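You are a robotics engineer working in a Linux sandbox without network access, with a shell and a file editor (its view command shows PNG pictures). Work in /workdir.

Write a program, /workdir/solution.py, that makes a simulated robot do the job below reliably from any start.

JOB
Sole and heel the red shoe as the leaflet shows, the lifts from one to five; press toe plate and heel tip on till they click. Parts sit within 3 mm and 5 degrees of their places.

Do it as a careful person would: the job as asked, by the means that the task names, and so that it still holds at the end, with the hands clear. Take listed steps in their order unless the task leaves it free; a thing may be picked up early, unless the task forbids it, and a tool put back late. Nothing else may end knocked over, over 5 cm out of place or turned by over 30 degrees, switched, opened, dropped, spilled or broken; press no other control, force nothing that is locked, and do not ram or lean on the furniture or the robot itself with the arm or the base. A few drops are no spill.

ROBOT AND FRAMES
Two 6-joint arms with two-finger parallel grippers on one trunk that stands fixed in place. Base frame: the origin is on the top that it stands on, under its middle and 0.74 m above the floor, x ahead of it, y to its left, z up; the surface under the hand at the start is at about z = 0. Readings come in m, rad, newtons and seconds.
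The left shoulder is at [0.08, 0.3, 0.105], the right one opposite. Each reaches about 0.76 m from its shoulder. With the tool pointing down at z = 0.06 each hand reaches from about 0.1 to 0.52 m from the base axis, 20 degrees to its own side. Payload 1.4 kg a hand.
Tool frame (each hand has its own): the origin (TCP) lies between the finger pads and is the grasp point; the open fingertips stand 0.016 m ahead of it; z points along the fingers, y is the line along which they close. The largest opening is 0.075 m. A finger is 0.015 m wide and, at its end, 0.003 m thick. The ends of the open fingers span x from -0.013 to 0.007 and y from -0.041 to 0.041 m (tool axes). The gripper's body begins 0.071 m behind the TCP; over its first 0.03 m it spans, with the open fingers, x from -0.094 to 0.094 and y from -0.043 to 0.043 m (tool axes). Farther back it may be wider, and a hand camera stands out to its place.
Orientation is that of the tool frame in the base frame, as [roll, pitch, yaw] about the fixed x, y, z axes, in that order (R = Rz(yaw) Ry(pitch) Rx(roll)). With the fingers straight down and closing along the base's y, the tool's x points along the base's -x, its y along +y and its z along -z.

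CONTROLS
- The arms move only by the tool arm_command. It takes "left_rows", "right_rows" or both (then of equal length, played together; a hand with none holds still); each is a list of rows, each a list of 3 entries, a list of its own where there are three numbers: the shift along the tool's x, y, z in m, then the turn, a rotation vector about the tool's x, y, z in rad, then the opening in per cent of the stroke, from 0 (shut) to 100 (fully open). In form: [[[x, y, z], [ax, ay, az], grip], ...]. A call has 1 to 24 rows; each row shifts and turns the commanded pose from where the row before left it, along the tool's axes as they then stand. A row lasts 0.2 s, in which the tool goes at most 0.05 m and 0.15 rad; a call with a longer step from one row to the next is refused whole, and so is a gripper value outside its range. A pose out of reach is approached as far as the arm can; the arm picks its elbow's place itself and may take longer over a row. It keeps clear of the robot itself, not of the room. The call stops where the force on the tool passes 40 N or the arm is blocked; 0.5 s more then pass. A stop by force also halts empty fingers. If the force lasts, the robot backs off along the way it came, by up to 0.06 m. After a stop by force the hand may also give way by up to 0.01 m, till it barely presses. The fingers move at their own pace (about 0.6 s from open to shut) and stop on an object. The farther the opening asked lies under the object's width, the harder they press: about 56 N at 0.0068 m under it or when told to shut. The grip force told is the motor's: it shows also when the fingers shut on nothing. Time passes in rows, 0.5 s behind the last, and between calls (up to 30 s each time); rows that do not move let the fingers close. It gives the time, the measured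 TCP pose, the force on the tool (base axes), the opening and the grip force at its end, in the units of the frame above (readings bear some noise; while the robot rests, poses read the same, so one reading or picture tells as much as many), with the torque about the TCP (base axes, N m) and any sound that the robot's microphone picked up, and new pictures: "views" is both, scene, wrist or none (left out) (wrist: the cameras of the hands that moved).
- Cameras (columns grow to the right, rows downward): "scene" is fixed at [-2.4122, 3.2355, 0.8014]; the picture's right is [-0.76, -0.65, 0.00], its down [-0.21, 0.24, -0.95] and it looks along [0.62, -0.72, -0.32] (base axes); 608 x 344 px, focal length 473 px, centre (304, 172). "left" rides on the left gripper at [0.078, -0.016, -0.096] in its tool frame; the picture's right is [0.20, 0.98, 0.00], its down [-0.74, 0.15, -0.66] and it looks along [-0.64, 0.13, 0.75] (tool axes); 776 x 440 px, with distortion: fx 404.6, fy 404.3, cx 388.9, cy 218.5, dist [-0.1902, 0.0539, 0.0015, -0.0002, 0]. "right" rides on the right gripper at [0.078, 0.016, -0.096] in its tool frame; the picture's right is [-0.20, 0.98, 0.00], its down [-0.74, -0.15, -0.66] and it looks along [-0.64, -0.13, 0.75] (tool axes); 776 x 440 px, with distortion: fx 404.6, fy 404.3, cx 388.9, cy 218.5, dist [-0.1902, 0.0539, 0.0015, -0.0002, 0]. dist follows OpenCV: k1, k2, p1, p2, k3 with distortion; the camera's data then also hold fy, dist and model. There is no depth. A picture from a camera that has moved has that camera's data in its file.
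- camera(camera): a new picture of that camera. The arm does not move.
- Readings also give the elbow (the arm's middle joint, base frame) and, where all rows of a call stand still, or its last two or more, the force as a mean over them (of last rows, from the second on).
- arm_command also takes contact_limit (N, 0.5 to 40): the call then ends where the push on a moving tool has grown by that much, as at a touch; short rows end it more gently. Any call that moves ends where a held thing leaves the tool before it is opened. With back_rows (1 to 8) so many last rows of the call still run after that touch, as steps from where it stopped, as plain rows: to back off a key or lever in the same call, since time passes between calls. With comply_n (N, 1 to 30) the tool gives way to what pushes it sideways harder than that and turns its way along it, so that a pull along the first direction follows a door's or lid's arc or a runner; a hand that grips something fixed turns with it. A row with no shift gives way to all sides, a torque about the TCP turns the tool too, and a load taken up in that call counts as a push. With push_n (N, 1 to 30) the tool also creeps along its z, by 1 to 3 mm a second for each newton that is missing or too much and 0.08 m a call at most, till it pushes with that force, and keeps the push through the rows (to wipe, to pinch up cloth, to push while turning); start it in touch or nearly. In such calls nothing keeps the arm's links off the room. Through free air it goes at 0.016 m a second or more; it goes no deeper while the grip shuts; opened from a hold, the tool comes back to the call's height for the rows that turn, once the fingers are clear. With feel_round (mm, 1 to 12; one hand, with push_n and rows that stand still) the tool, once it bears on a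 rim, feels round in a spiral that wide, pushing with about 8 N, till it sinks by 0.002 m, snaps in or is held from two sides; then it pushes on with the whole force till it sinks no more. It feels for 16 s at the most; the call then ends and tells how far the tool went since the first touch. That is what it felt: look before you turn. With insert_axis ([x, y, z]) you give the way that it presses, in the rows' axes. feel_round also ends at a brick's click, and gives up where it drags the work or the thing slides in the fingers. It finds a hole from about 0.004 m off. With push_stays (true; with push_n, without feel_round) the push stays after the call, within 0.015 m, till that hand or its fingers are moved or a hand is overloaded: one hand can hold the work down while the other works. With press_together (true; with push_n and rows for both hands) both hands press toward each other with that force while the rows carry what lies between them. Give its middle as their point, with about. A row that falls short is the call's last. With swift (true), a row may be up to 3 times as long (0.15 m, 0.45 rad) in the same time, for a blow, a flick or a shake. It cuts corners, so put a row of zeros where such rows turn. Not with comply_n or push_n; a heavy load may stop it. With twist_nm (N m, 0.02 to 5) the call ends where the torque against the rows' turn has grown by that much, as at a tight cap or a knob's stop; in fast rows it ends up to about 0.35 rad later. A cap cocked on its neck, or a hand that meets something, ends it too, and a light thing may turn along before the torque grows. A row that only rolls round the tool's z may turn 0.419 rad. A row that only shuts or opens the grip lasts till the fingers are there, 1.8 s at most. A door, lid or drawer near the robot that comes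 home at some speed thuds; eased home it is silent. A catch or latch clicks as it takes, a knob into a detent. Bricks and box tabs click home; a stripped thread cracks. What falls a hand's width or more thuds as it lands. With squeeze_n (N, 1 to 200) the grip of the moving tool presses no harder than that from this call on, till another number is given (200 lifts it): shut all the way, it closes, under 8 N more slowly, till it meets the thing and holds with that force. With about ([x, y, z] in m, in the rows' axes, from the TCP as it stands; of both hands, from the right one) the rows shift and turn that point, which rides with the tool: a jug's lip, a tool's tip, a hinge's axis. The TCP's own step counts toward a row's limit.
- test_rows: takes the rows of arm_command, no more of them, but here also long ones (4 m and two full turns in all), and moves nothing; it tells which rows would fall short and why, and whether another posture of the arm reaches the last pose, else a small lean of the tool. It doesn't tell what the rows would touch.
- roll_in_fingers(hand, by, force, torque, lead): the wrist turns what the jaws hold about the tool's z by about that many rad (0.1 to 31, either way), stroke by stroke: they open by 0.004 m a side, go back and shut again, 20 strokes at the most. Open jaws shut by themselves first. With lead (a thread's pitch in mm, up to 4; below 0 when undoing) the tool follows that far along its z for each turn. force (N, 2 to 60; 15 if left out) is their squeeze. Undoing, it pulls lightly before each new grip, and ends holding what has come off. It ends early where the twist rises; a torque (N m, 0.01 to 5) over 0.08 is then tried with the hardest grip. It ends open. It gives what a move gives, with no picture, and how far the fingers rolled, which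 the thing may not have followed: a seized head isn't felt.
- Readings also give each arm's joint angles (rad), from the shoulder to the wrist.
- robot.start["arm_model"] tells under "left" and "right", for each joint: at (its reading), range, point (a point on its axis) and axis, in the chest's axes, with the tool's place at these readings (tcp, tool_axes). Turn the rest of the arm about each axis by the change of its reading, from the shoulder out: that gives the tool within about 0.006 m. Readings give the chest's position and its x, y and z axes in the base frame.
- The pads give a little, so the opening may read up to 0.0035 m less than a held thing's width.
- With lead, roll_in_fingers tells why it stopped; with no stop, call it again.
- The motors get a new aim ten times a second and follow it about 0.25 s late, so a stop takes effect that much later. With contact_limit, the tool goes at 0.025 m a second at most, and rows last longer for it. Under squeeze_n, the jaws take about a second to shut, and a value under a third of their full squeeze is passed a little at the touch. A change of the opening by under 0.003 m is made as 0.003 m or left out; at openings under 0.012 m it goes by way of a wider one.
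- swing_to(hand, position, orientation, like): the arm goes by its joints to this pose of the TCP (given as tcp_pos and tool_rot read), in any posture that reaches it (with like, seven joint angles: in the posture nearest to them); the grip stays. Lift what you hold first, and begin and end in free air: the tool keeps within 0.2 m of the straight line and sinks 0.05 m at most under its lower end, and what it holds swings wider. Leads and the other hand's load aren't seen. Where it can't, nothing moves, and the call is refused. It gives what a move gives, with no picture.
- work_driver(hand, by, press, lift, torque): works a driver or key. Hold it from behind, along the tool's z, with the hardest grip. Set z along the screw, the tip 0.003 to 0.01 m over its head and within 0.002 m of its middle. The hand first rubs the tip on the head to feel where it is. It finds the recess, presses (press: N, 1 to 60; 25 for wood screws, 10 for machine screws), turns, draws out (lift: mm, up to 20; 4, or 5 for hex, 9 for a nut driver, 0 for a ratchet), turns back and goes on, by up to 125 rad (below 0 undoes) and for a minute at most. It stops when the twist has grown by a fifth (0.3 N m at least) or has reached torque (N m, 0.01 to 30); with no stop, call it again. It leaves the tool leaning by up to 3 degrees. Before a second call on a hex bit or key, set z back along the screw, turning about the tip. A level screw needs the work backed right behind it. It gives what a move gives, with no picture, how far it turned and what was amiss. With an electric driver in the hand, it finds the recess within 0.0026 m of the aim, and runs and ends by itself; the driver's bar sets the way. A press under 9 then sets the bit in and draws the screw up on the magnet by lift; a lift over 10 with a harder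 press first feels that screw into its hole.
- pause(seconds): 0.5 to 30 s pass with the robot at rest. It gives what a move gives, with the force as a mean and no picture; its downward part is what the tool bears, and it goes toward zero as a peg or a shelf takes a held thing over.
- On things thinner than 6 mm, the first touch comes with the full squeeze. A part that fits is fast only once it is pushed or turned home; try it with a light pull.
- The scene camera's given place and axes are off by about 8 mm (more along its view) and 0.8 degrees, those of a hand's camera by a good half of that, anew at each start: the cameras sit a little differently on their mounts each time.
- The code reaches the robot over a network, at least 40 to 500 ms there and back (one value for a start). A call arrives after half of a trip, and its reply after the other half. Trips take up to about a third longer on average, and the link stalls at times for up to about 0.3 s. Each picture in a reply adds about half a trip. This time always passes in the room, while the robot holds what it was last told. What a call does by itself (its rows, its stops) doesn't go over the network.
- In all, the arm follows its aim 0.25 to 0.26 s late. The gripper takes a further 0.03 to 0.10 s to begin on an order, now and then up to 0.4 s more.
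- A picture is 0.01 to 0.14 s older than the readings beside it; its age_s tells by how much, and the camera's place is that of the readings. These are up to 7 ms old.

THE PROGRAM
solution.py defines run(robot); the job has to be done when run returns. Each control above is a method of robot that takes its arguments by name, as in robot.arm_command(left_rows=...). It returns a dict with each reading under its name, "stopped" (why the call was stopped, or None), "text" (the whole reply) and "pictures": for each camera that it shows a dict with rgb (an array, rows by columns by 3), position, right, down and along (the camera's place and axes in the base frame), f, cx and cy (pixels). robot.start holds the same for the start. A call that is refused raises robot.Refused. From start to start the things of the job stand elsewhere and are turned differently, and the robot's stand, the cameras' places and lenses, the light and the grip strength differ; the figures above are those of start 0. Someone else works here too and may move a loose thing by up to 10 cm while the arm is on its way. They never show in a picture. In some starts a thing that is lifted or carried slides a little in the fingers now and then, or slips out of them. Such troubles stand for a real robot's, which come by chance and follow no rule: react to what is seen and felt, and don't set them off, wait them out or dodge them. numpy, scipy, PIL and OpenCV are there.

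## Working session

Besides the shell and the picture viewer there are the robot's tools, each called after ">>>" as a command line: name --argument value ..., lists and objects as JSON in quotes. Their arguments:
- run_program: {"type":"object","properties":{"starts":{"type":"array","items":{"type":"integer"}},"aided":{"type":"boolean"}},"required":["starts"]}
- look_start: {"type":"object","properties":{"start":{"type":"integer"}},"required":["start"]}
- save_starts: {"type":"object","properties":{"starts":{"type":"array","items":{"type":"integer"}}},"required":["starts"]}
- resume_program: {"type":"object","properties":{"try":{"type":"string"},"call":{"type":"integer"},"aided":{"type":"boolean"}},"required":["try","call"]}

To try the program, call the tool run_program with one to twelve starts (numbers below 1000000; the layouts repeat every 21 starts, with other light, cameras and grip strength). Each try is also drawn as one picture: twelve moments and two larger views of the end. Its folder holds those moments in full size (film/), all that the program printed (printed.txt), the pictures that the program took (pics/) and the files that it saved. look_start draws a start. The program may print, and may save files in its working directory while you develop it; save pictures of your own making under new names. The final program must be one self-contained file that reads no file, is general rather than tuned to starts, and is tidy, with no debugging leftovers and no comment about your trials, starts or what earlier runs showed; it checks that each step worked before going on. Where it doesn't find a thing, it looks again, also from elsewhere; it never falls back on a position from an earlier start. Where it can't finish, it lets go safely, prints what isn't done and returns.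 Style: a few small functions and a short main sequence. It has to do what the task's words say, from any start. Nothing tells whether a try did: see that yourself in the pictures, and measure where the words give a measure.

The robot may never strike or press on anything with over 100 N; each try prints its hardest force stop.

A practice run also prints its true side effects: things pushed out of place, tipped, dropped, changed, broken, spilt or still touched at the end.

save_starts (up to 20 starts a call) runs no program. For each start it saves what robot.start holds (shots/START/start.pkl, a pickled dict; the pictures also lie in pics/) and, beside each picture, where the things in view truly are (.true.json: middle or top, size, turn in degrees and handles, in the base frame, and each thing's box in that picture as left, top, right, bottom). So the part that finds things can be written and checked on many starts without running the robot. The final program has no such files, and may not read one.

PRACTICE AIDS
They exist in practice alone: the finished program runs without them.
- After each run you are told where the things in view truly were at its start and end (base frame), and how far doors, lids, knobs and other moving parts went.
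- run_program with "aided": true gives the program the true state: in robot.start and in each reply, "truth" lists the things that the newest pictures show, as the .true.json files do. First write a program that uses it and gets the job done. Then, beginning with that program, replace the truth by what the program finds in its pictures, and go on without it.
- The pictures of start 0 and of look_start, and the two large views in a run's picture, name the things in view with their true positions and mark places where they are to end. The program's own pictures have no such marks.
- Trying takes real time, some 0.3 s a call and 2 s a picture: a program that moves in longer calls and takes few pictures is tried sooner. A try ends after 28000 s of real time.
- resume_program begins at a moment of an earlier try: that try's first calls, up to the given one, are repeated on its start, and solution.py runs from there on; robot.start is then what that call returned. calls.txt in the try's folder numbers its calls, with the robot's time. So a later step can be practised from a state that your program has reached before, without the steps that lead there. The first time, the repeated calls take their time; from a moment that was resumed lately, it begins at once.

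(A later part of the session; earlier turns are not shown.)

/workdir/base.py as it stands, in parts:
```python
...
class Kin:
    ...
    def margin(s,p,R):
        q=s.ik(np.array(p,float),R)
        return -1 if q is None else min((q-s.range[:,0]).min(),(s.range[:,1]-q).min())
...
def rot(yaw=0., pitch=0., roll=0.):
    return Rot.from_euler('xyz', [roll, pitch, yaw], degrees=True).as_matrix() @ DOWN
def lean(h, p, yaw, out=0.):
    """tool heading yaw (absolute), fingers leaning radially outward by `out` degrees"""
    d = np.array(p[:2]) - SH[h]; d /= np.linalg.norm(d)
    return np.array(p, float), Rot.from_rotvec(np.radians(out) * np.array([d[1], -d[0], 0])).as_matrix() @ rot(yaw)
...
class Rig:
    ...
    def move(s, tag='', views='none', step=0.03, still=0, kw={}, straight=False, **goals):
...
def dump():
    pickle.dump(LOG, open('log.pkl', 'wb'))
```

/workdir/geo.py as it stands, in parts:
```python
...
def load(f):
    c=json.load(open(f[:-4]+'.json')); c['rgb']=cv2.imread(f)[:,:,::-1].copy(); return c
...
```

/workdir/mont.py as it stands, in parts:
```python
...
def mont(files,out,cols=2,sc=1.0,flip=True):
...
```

View /workdir/tmp/m1.png

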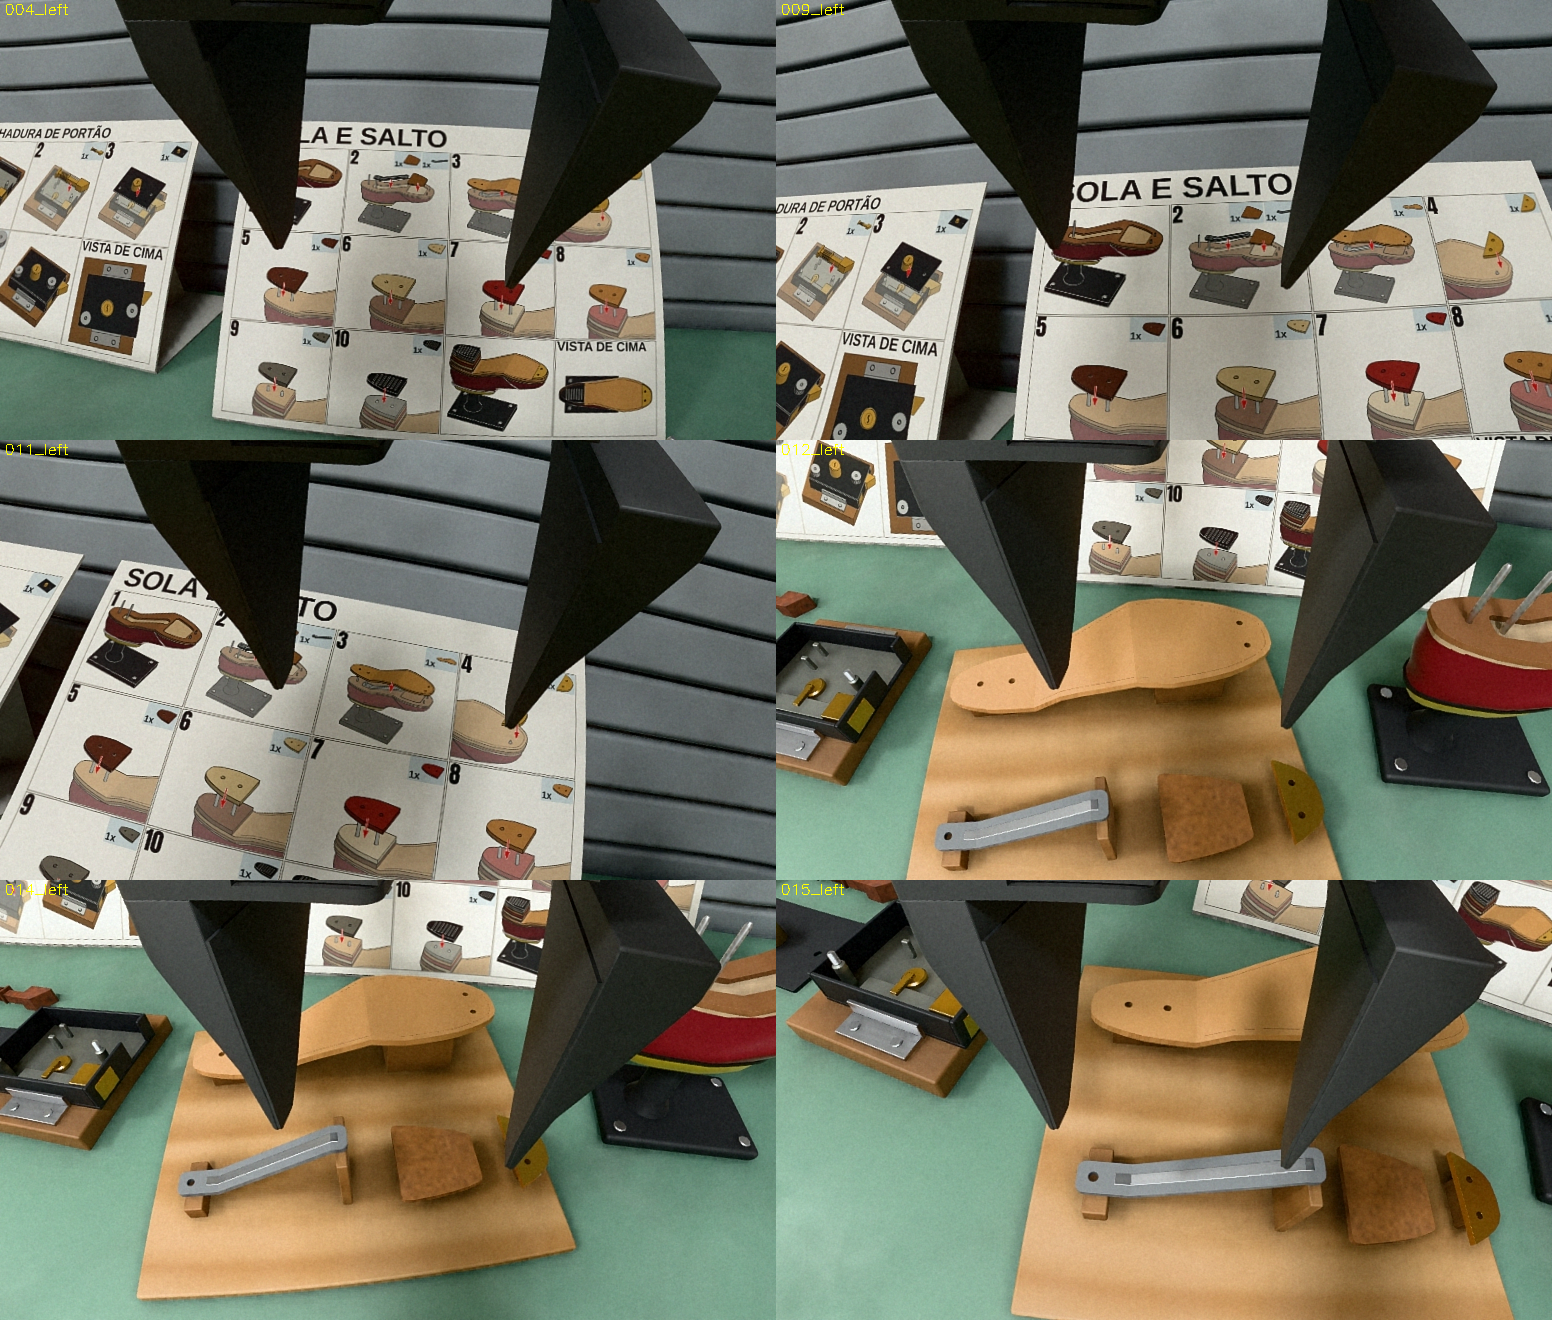

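View /workdir/tmp/m2.png

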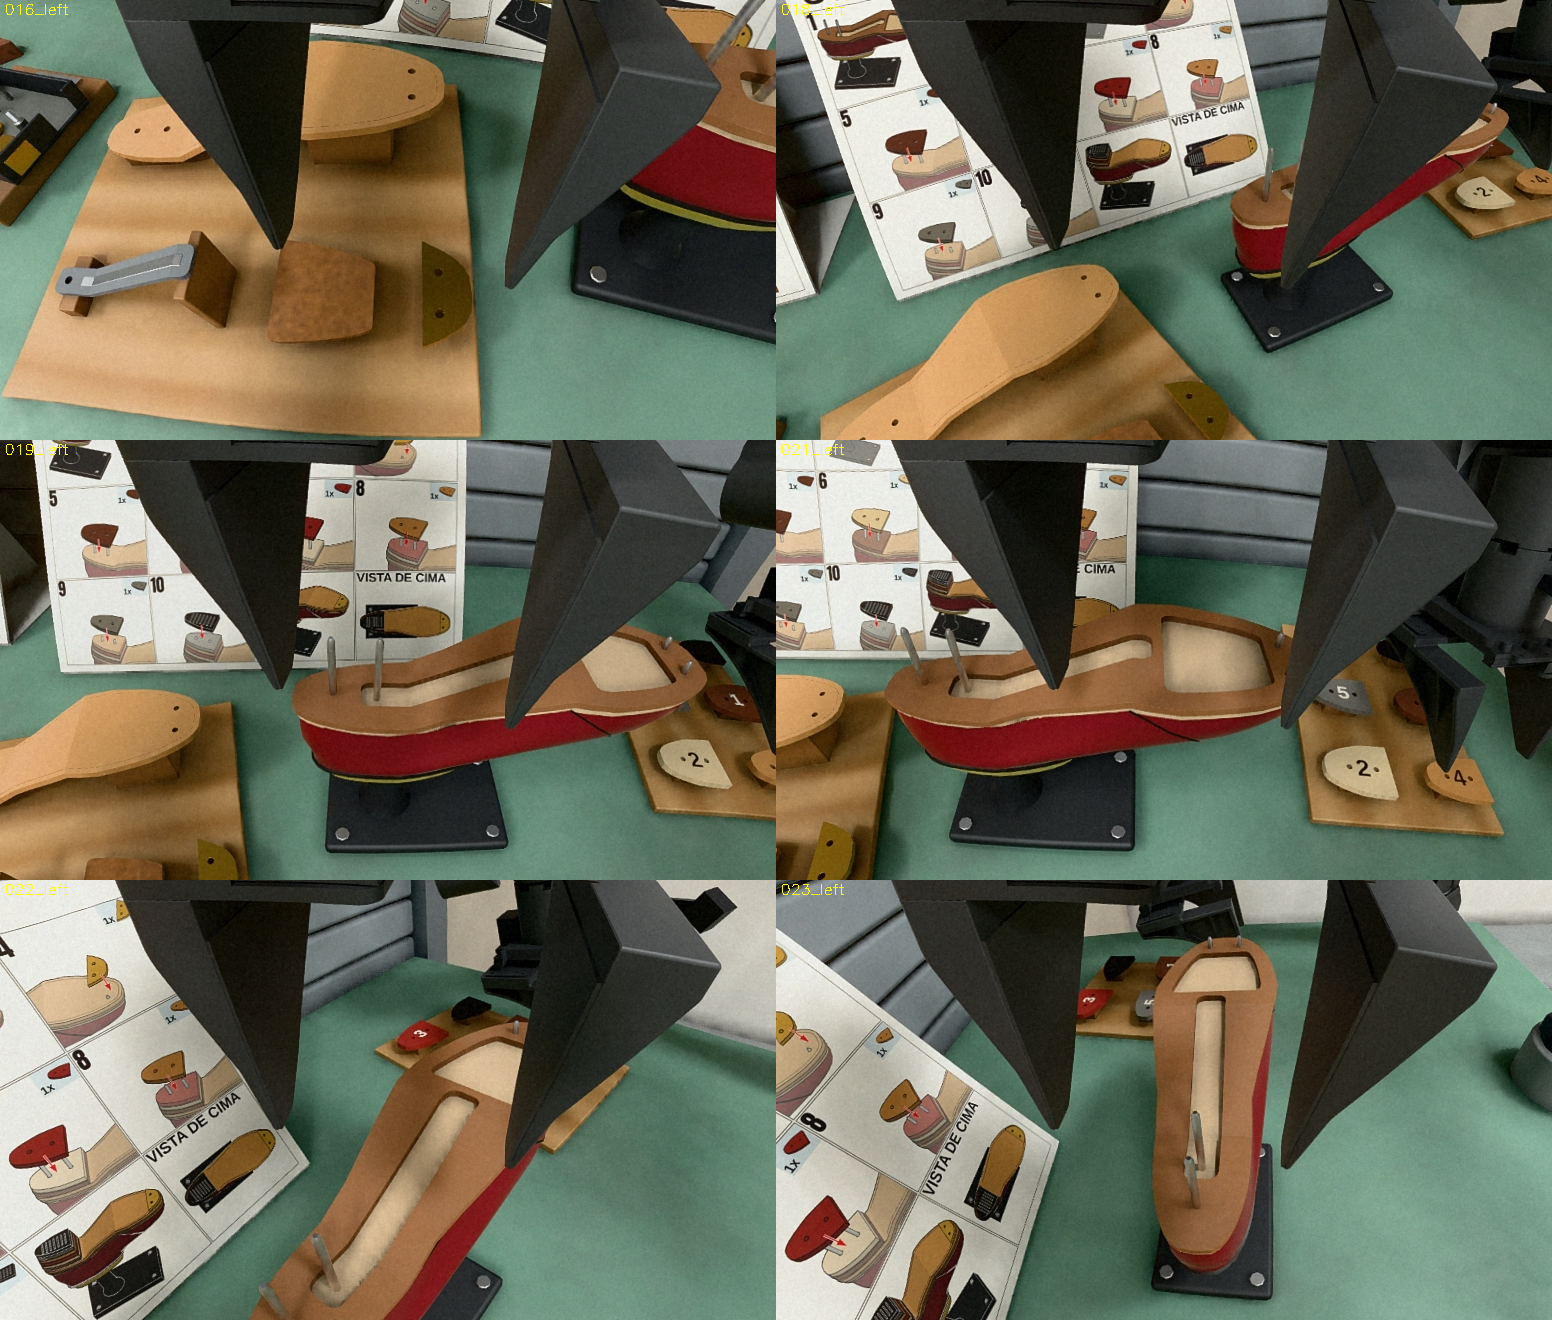

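View /workdir/tmp/m.png

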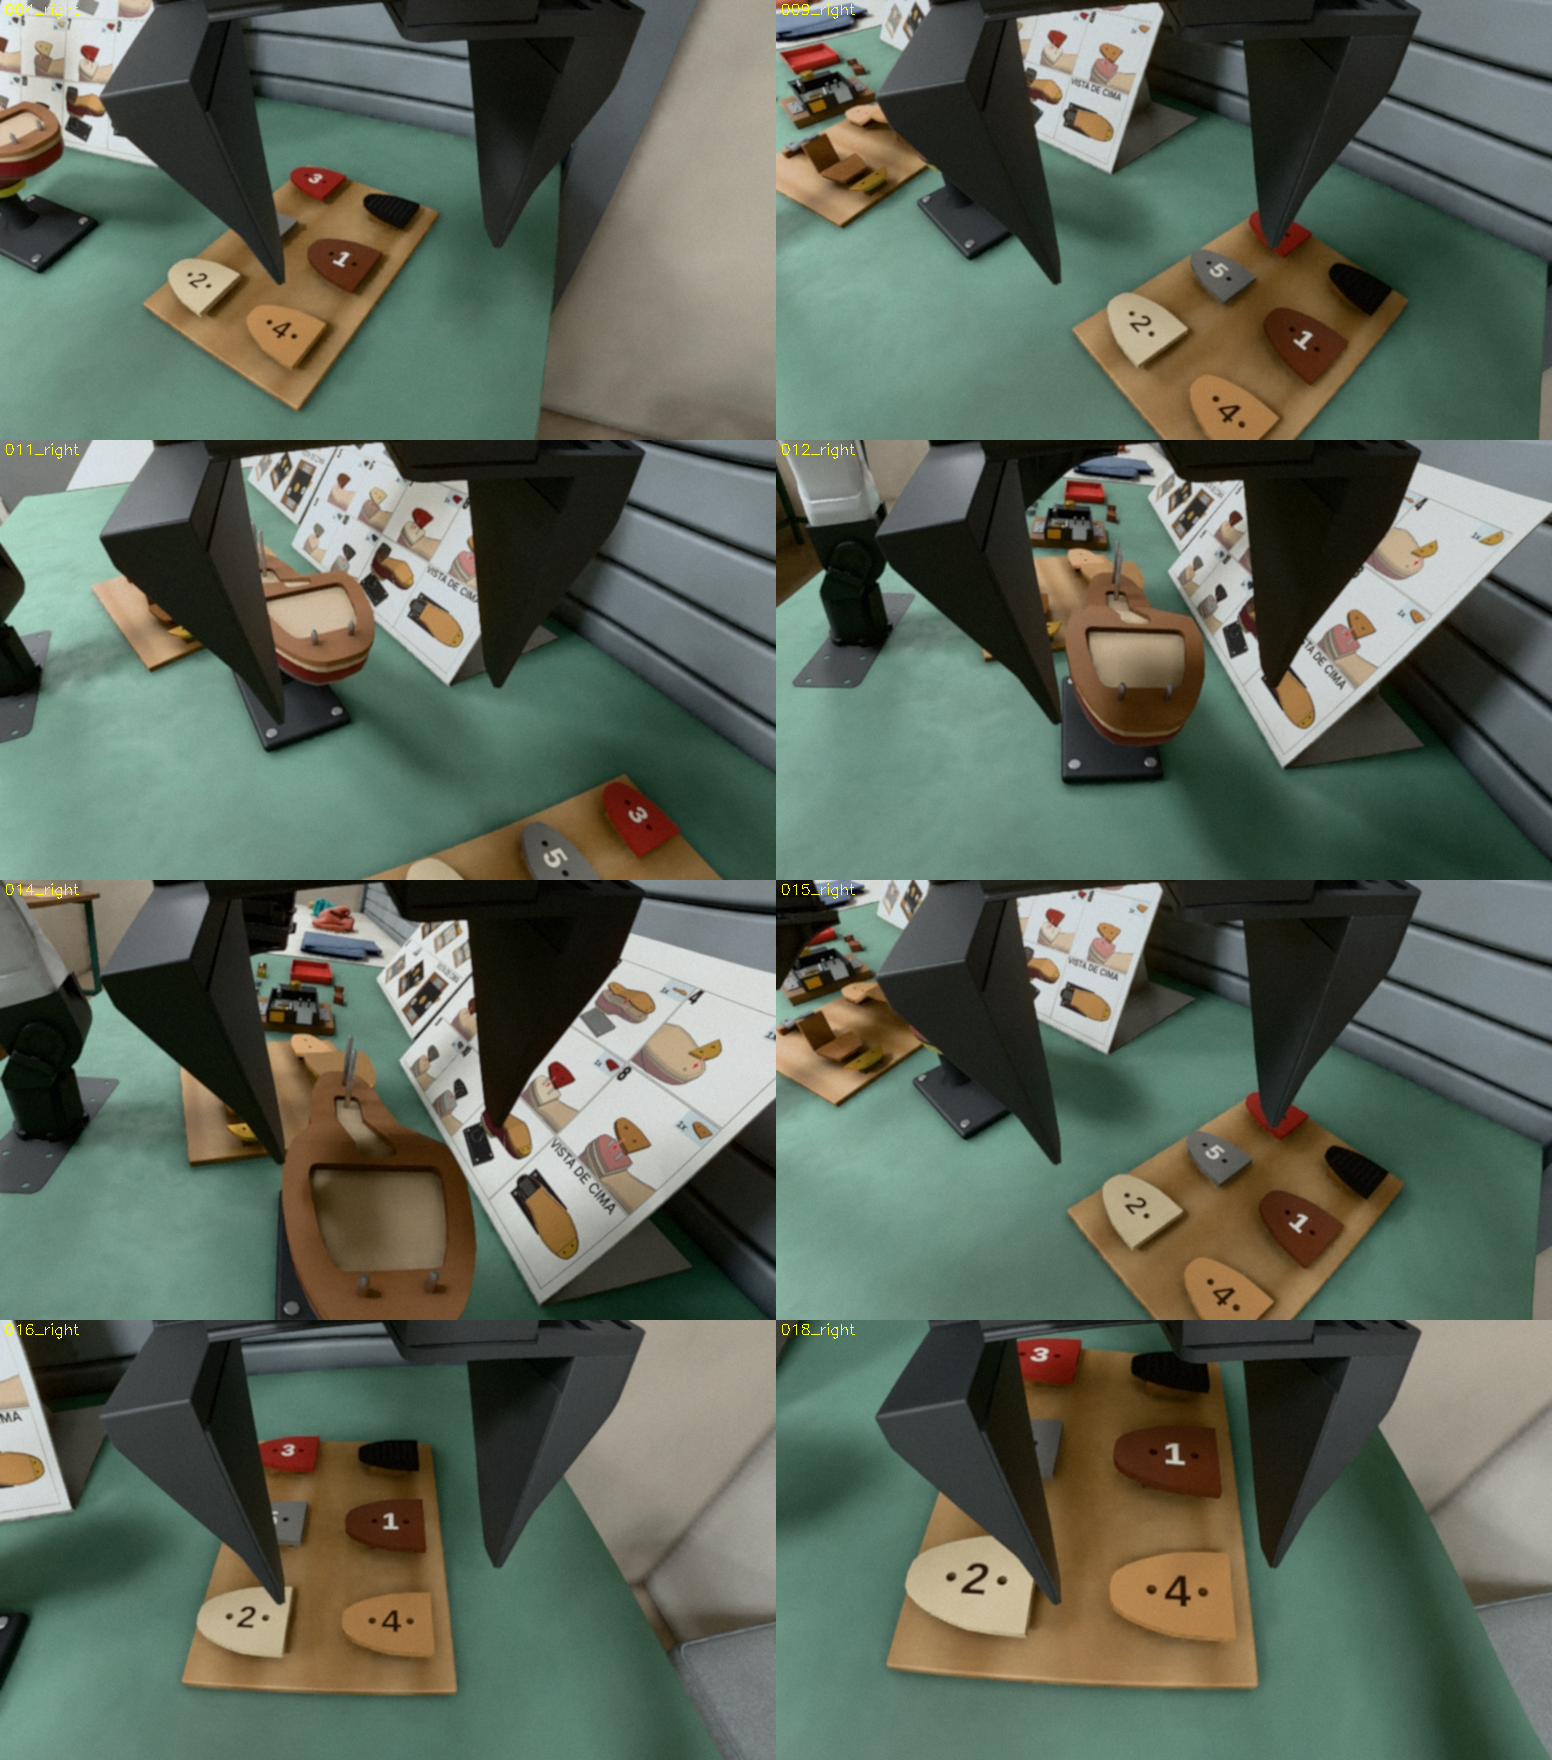

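```bash
cd /workdir; cat > crop.py <<'EOF'
import cv2,numpy as np
def crop(f,x0,y0,x1,y1,sc=4,flip=True,grid=0):
    im=cv2.imread(f) if isinstance(f,str) else f
    if flip: im=im[::-1,::-1]
    o=cv2.resize(im[y0:y1,x0:x1],None,fx=sc,fy=sc,interpolation=cv2.INTER_CUBIC)
    if grid:
        for x in range(-(-x0//grid)*grid,x1,grid):
            u=int((x-x0+.5)*sc); cv2.line(o,(u,0),(u,8),(255,255,0),1); cv2.putText(o,str(x),(u+2,18),0,.35,(255,255,0),1)
        for y in range(-(-y0//grid)*grid,y1,grid):
            v=int((y-y0+.5)*sc); cv2.line(o,(0,v),(8,v),(255,255,0),1); cv2.putText(o,str(y),(10,v+4),0,.35,(255,255,0),1)
    return o
EOF
python3 -c "
from crop import *; from mont import mont
d='runs/004_start0/pics/'
mont([crop(d+'009_left.png',260,190,520,320,3),crop(d+'009_left.png',516,180,776,310,3),crop(d+'015_left.png',290,240,550,370,3),crop(d+'016_left.png',240,225,500,355,3),crop(d+'019_left.png',280,180,540,310,3),crop(d+'021_left.png',290,150,550,280,3),crop(d+'004_left.png',420,320,680,440,3),crop(d+'016_left.png',20,210,280,340,3)],'tmp/m.png',2,1,False)
"
```

```text
(no output)
```

View /workdir/tmp/m.png

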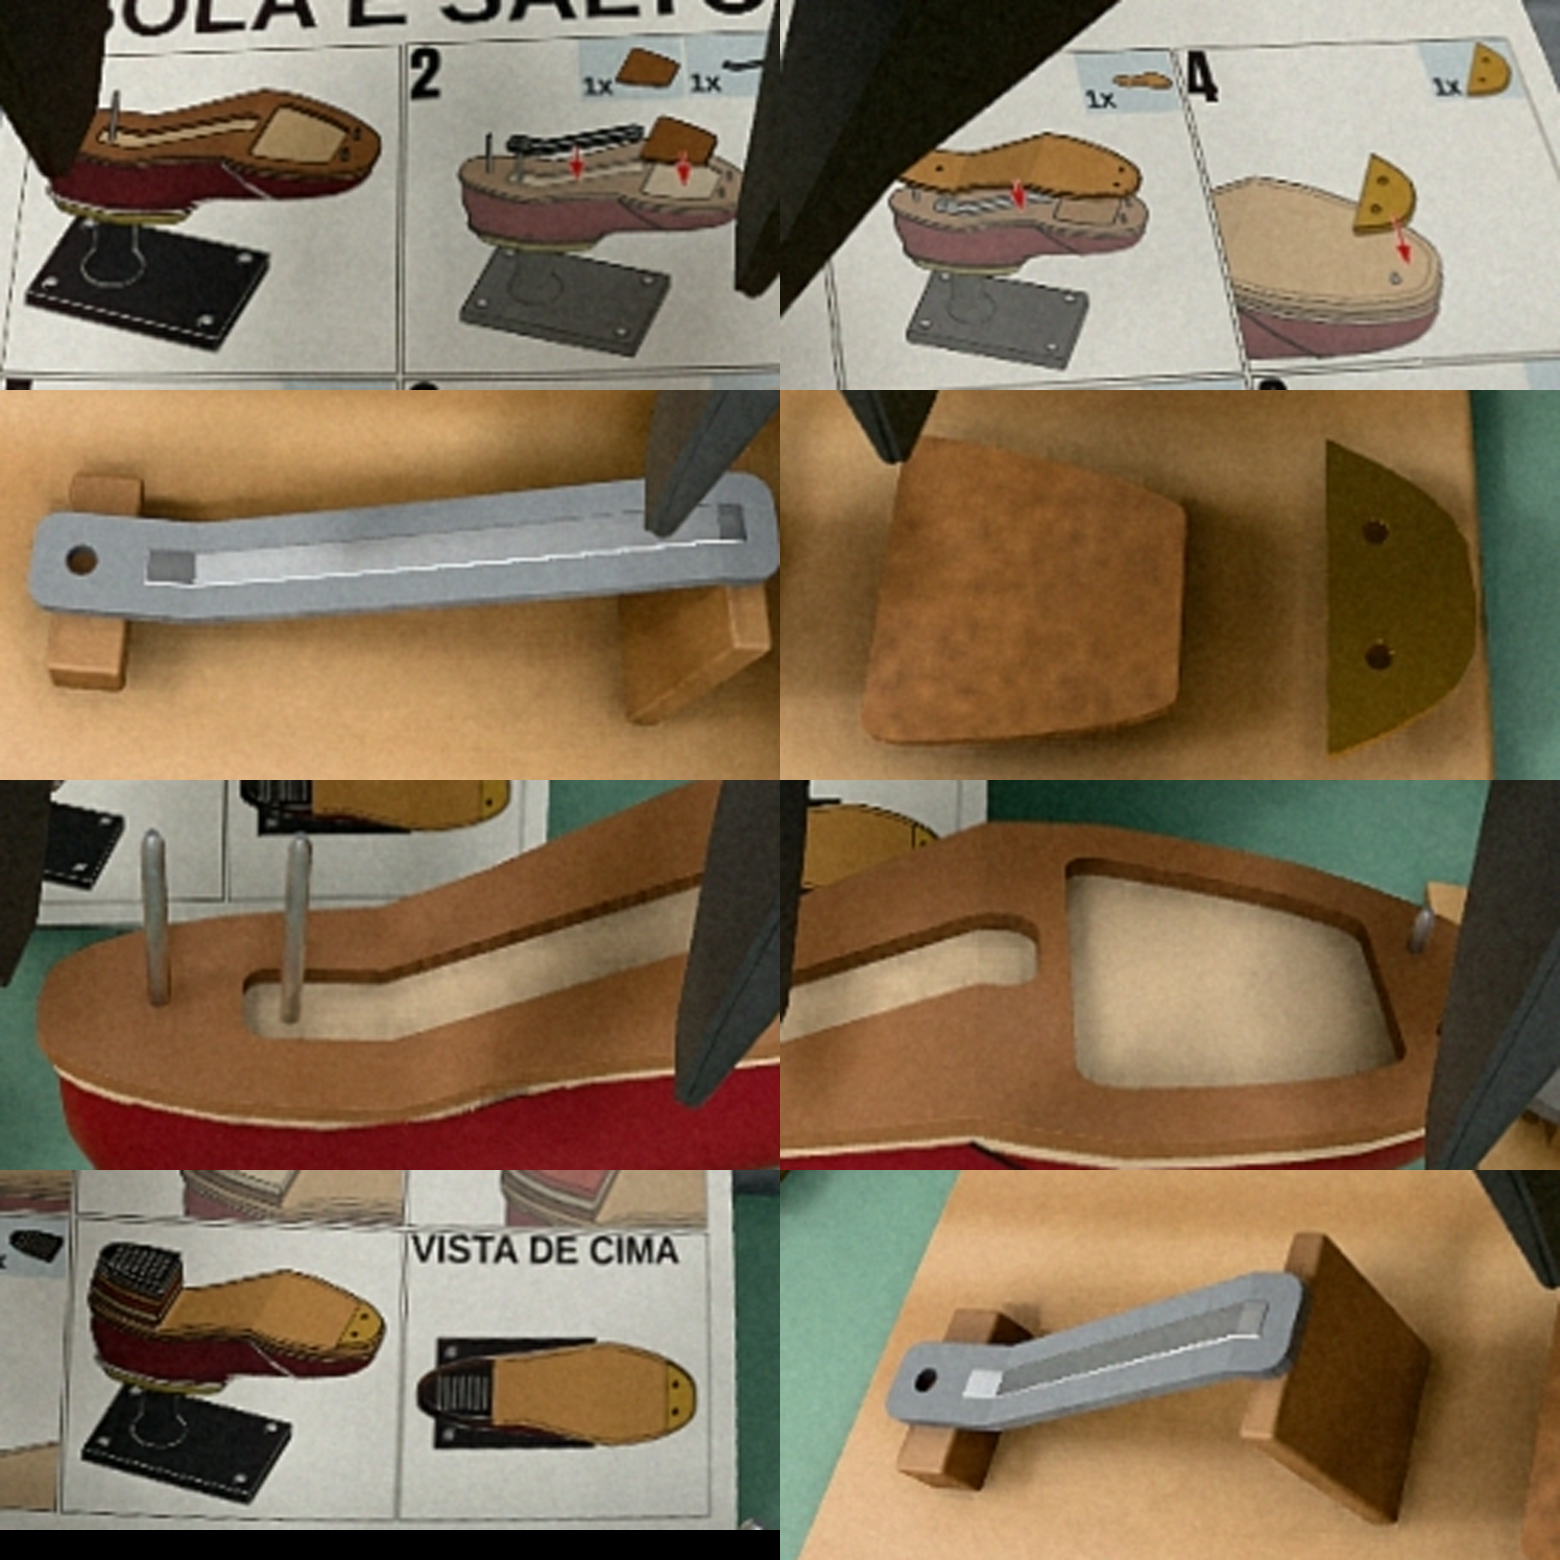

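```bash
cd /workdir; python3 -c "
import pickle,numpy as np,cv2
for s in range(20):
    d=pickle.load(open(f'shots/{s}/start.pkl','rb'))['pictures']
    o=[]
    for h in ['left','right']:
        g=cv2.cvtColor(d[h]['rgb'],cv2.COLOR_RGB2GRAY).astype(np.float32)
        a=np.hypot(cv2.Sobel(g,-1,1,0),cv2.Sobel(g,-1,0,1)); gb=cv2.GaussianBlur(g,(0,0),2); b=np.hypot(cv2.Sobel(gb,-1,1,0),cv2.Sobel(gb,-1,0,1))
        m=b>np.percentile(b,99)
        n=np.median(np.abs(g-cv2.GaussianBlur(g,(0,0),1.5)))
        o.append(f'{h} sharp {np.percentile(a[m]/b[m],85):.2f} noise {n:.1f} mean {g.mean():.0f} f {d[h][\"f\"]} cx {d[h][\"cx\"]} {d[h][\"rgb\"].shape[:2]} k1 {d[h][\"dist\"][0]}')
    print(s,' | '.join(o))
"
python3 -c "
from base import *
st=pickle.load(open('shots/0/start.pkl','rb'))
K=Kin(st['arm_model']['left'],np.array([0,0,.105]))
def zmax(p,R):
    lo,hi=0.05,.35
    if K.margin([*p,lo],R)<0.03: return 0
    for _ in range(8):
        m=(lo+hi)/2
        if K.margin([*p,m],R)>0.03: lo=m
        else: hi=m
    return lo
for name,p in [('heel',(.35,.2)),('waist',(.355,.15)),('cork',(.36,.05)),('toe',(.365,0.0))]:
    for yaw in (-85,5,95):
        print(name,yaw,' '.join(f'{pi}:{zmax(p,rot(yaw,pi)):.3f}' for pi in (40,30,20,10,0,-10,-15,-20,-25,-30,-40)))
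"
```

```text
0 left sharp 2.82 noise 1.9 mean 110 f 404.6 cx 388.9 (440, 776) k1 -0.1902 | right sharp 2.04 noise 1.1 mean 105 f 404.6 cx 388.9 (440, 776) k1 -0.1902
1 left sharp 2.54 noise 1.7 mean 107 f 404.6 cx 388.9 (440, 776) k1 -0.1902 | right sharp 2.10 noise 1.2 mean 102 f 404.6 cx 388.9 (440, 776) k1 -0.1902
2 left sharp 2.72 noise 0.9 mean 94 f 404.6 cx 388.9 (440, 776) k1 -0.1902 | right sharp 2.60 noise 1.6 mean 90 f 404.6 cx 388.9 (440, 776) k1 -0.1902
3 left sharp 3.02 noise 1.1 mean 96 f 404.6 cx 388.9 (440, 776) k1 -0.1902 | right sharp 2.18 noise 1.1 mean 94 f 404.6 cx 388.9 (440, 776) k1 -0.1902
4 left sharp 2.55 noise 0.7 mean 85 f 404.6 cx 388.9 (440, 776) k1 -0.1902 | right sharp 2.79 noise 1.1 mean 78 f 404.6 cx 388.9 (440, 776) k1 -0.1902
5 left sharp 2.43 noise 1.7 mean 128 f 404.6 cx 388.9 (440, 776) k1 -0.1902 | right sharp 2.38 noise 1.5 mean 132 f 404.6 cx 388.9 (440, 776) k1 -0.1902
6 left sharp 2.39 noise 1.4 mean 77 f 404.6 cx 388.9 (440, 776) k1 -0.1902 | right sharp 2.27 noise 1.5 mean 90 f 404.6 cx 388.9 (440, 776) k1 -0.1902
7 left sharp 2.78 noise 0.7 mean 106 f 404.6 cx 388.9 (440, 776) k1 -0.1902 | right sharp 2.23 noise 0.5 mean 85 f 404.6 cx 388.9 (440, 776) k1 -0.1902
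8 left sharp 2.65 noise 0.8 mean 111 f 404.6 cx 388.9 (440, 776) k1 -0.1902 | right sharp 2.46 noise 0.6 mean 127 f 404.6 cx 388.9 (440, 776) k1 -0.1902
9 left sharp 1.87 noise 1.4 mean 95 f 404.6 cx 388.9 (440, 776) k1 -0.1902 | right sharp 2.01 noise 0.9 mean 93 f 404.6 cx 388.9 (440, 776) k1 -0.1902
10 left sharp 2.34 noise 0.6 mean 75 f 404.6 cx 388.9 (440, 776) k1 -0.1902 | right sharp 2.44 noise 0.7 mean 84 f 404.6 cx 388.9 (440, 776) k1 -0.1902
11 left sharp 2.31 noise 1.3 mean 105 f 404.6 cx 388.9 (440, 776) k1 -0.1902 | right sharp 2.03 noise 0.8 mean 96 f 404.6 cx 388.9 (440, 776) k1 -0.1902
12 left sharp 2.54 noise 0.6 mean 107 f 404.6 cx 388.9 (440, 776) k1 -0.1902 | right sharp 2.84 noise 0.8 mean 100 f 404.6 cx 388.9 (440, 776) k1 -0.1902
13 left sharp 2.06 noise 1.5 mean 96 f 404.6 cx 388.9 (440, 776) k1 -0.1902 | right sharp 2.24 noise 1.2 mean 118 f 404.6 cx 388.9 (440, 776) k1 -0.1902
14 left sharp 2.52 noise 1.6 mean 104 f 404.6 cx 388.9 (440, 776) k1 -0.1902 | right sharp 2.04 noise 0.5 mean 89 f 404.6 cx 388.9 (440, 776) k1 -0.1902
15 left sharp 2.51 noise 1.8 mean 96 f 404.6 cx 388.9 (440, 776) k1 -0.1902 | right sharp 2.15 noise 1.2 mean 83 f 404.6 cx 388.9 (440, 776) k1 -0.1902
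16 left sharp 2.29 noise 0.8 mean 116 f 404.6 cx 388.9 (440, 776) k1 -0.1902 | right sharp 2.51 noise 0.5 mean 107 f 404.6 cx 388.9 (440, 776) k1 -0.1902
17 left sharp 2.81 noise 1.1 mean 82 f 404.6 cx 388.9 (440, 776) k1 -0.1902 | right sharp 2.22 noise 0.7 mean 90 f 404.6 cx 388.9 (440, 776) k1 -0.1902
18 left sharp 2.59 noise 1.6 mean 122 f 404.6 cx 388.9 (440, 776) k1 -0.1902 | right sharp 2.33 noise 0.8 mean 117 f 404.6 cx 388.9 (440, 776) k1 -0.1902
19 left sharp 2.63 noise 0.9 mean 98 f 404.6 cx 388.9 (440, 776) k1 -0.1902 | right sharp 2.24 noise 0.8 mean 91 f 404.6 cx 388.9 (440, 776) k1 -0.1902
heel -85 40:0.061 30:0.095 20:0.123 10:0.145 0:0.166 -10:0.184 -15:0.191 -20:0.198 -25:0.205 -30:0.211 -40:0.220
heel 5 40:0.000 30:0.000 20:0.069 10:0.116 0:0.160 -10:0.202 -15:0.223 -20:0.245 -25:0.267 -30:0.288 -40:0.334
heel 95 40:0.227 30:0.218 20:0.206 10:0.189 0:0.171 -10:0.148 -15:0.136 -20:0.000 -25:0.000 -30:0.000 -40:0.000
waist -85 40:0.000 30:0.061 20:0.098 10:0.130 0:0.157 -10:0.182 -15:0.194 -20:0.206 -25:0.218 -30:0.228 -40:0.250
waist 5 40:0.000 30:0.000 20:0.058 10:0.107 0:0.152 -10:0.194 -15:0.215 -20:0.235 -25:0.256 -30:0.277 -40:0.321
waist 95 40:0.264 30:0.243 20:0.220 10:0.195 0:0.168 -10:0.000 -15:0.000 -20:0.000 -25:0.000 -30:0.000 -40:0.000
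cork -85 40:0.000 30:0.000 20:0.000 10:0.076 0:0.123 -10:0.164 -15:0.184 -20:0.204 -25:0.222 -30:0.242 -40:0.281
cork 5 40:0.000 30:0.000 20:0.000 10:0.075 0:0.123 -10:0.164 -15:0.184 -20:0.204 -25:0.223 -30:0.242 -40:0.282
cork 95 40:0.000 30:0.000 20:0.000 10:0.000 0:0.000 -10:0.000 -15:0.000 -20:0.000 -25:0.000 -30:0.000 -40:0.000
toe -85 40:0.000 30:0.000 20:0.000 10:0.000 0:0.087 -10:0.140 -15:0.164 -20:0.187 -25:0.211 -30:0.233 -40:0.277
toe 5 40:0.000 30:0.000 20:0.000 10:0.000 0:0.092 -10:0.137 -15:0.157 -20:0.177 -25:0.196 -30:0.216 -40:0.255
toe 95 40:0.000 30:0.000 20:0.000 10:0.000 0:0.000 -10:0.000 -15:0.000 -20:0.000 -25:0.000 -30:0.000 -40:0.000
```

```bash
cd /workdir; cat > ex1.py <<'EOF'
def least(g, h, p, yaw, extra=0):
    for out in range(-20, 50, 3):
        P = lean(h, p, yaw, out)
        if g.kin[h].margin(*P) > 0.04: return lean(h, p, yaw, out + extra)
def run(robot):
    g = Rig(robot)
    T = {t['name'] + ('L' if t['centre'][1] > 0 else 'R'): np.array(t['centre']) for t in robot.start['truth']} if isinstance(robot.start['truth'], list) else None
    bl, br = T['parts boardL'], T['parts boardR']
    def L(x, y, z, yaw, e=0, v='wrist'): g.move('L', v, left=least(g, 'left', [x, y, z], yaw, e), still=1)
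    def R(x, y, z, yaw, e=0, v='wrist'): g.move('R', v, right=least(g, 'right', [x, y, z], yaw, e), still=1)
    try:
        L(.33, .33, .21, 0, v='none')
        for a in [(.24, .20, .21, 0), (.26, .12, .21, 0), (.28, .05, .21, -10), (.30, .12, .21, -20), (.32, .20, .21, 0), (.30, .22, .21, -40), (.34, .25, .21, -70),
                  (.34, .22, .21, -95), (.35, .14, .22, -90), (.35, .08, .22, -85), (.33, .03, .22, -40), (.28, .14, .21, 30), (.32, .14, .21, 55), (.34, .22, .21, 70), (.24, .14, .25, 0), (.2, .14, .17, -10), (.23, .25, .17, -40), (.23, .25, .2, -40)]:
            L(*a)
        L(bl[0] - .05, bl[1], .19, 0)
        for dx, dy, z, yaw in [(-.08, 0, .14, 0), (0.0, 0, .12, 0), (0.04, .03, .11, 0), (-.07, .05, .10, 0), (-.06, -.04, .10, 10), (-.05, .05, .11, -50), (-.05, .08, .11, -85), (.02, .1, .12, -70), (-.03, 0, .12, 60), (.04, 0.0, .13, 90)]:
            L(bl[0] + dx, bl[1] + dy, z, yaw)
        L(.25, .42, .18, 0, v='none')
        for dx, dy, z, yaw in [(-.05, 0, .16, 0), (-.08, 0, .09, 0), (0, 0, .09, 0), (0.06, 0, .08, 10), (0, -.05, .10, 50), (.06, -.04, .08, 90), (-.04, -.04, .08, 90), (0, .02, .1, -40), (-.05, -.03, .16, 60)]:
            R(max(br[0] + dx, .17), br[1] + dy, z, yaw)
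        R(.3, -.15, .21, 60)
        for a in [(.33, -.04, .21, 90), (.34, .02, .22, 90), (.27, .02, .22, 55), (.24, .06, .22, 30), (.3, -.15, .21, 60)]:
            R(*a)
    finally:
        dump()
EOF
cat base.py ex1.py > solution.py; python3 -c "
import pickle
print(pickle.load(open('runs/004_start0/log.pkl','rb'))[0][1]['truth'])" | cut -c1-600
```

```text
[{'name': 'leather sole', 'centre': [0.345, 0.419, 0.04], 'size': [0.23, 0.078, 0.039], 'yaw': -74.0, 'tilt': 0, 'foot_top_z': [0.02, 0.059]}, {'name': 'heel lift', 'centre': [0.423, -0.196, 0.023], 'size': [0.061, 0.05, 0.006], 'yaw': -99.0, 'tilt': 0, 'foot_top_z': [0.02, 0.026]}, {'name': 'heel lift', 'centre': [0.352, -0.093, 0.023], 'size': [0.059, 0.048, 0.006], 'yaw': -99.0, 'tilt': 0, 'foot_top_z': [0.02, 0.026]}, {'name': 'heel lift', 'centre': [0.52, -0.119, 0.023], 'size': [0.058, 0.046, 0.006], 'yaw': -99.0, 'tilt': 0, 'foot_top_z': [0.02, 0.026]}, {'name': 'heel lift', 'centre': [
```

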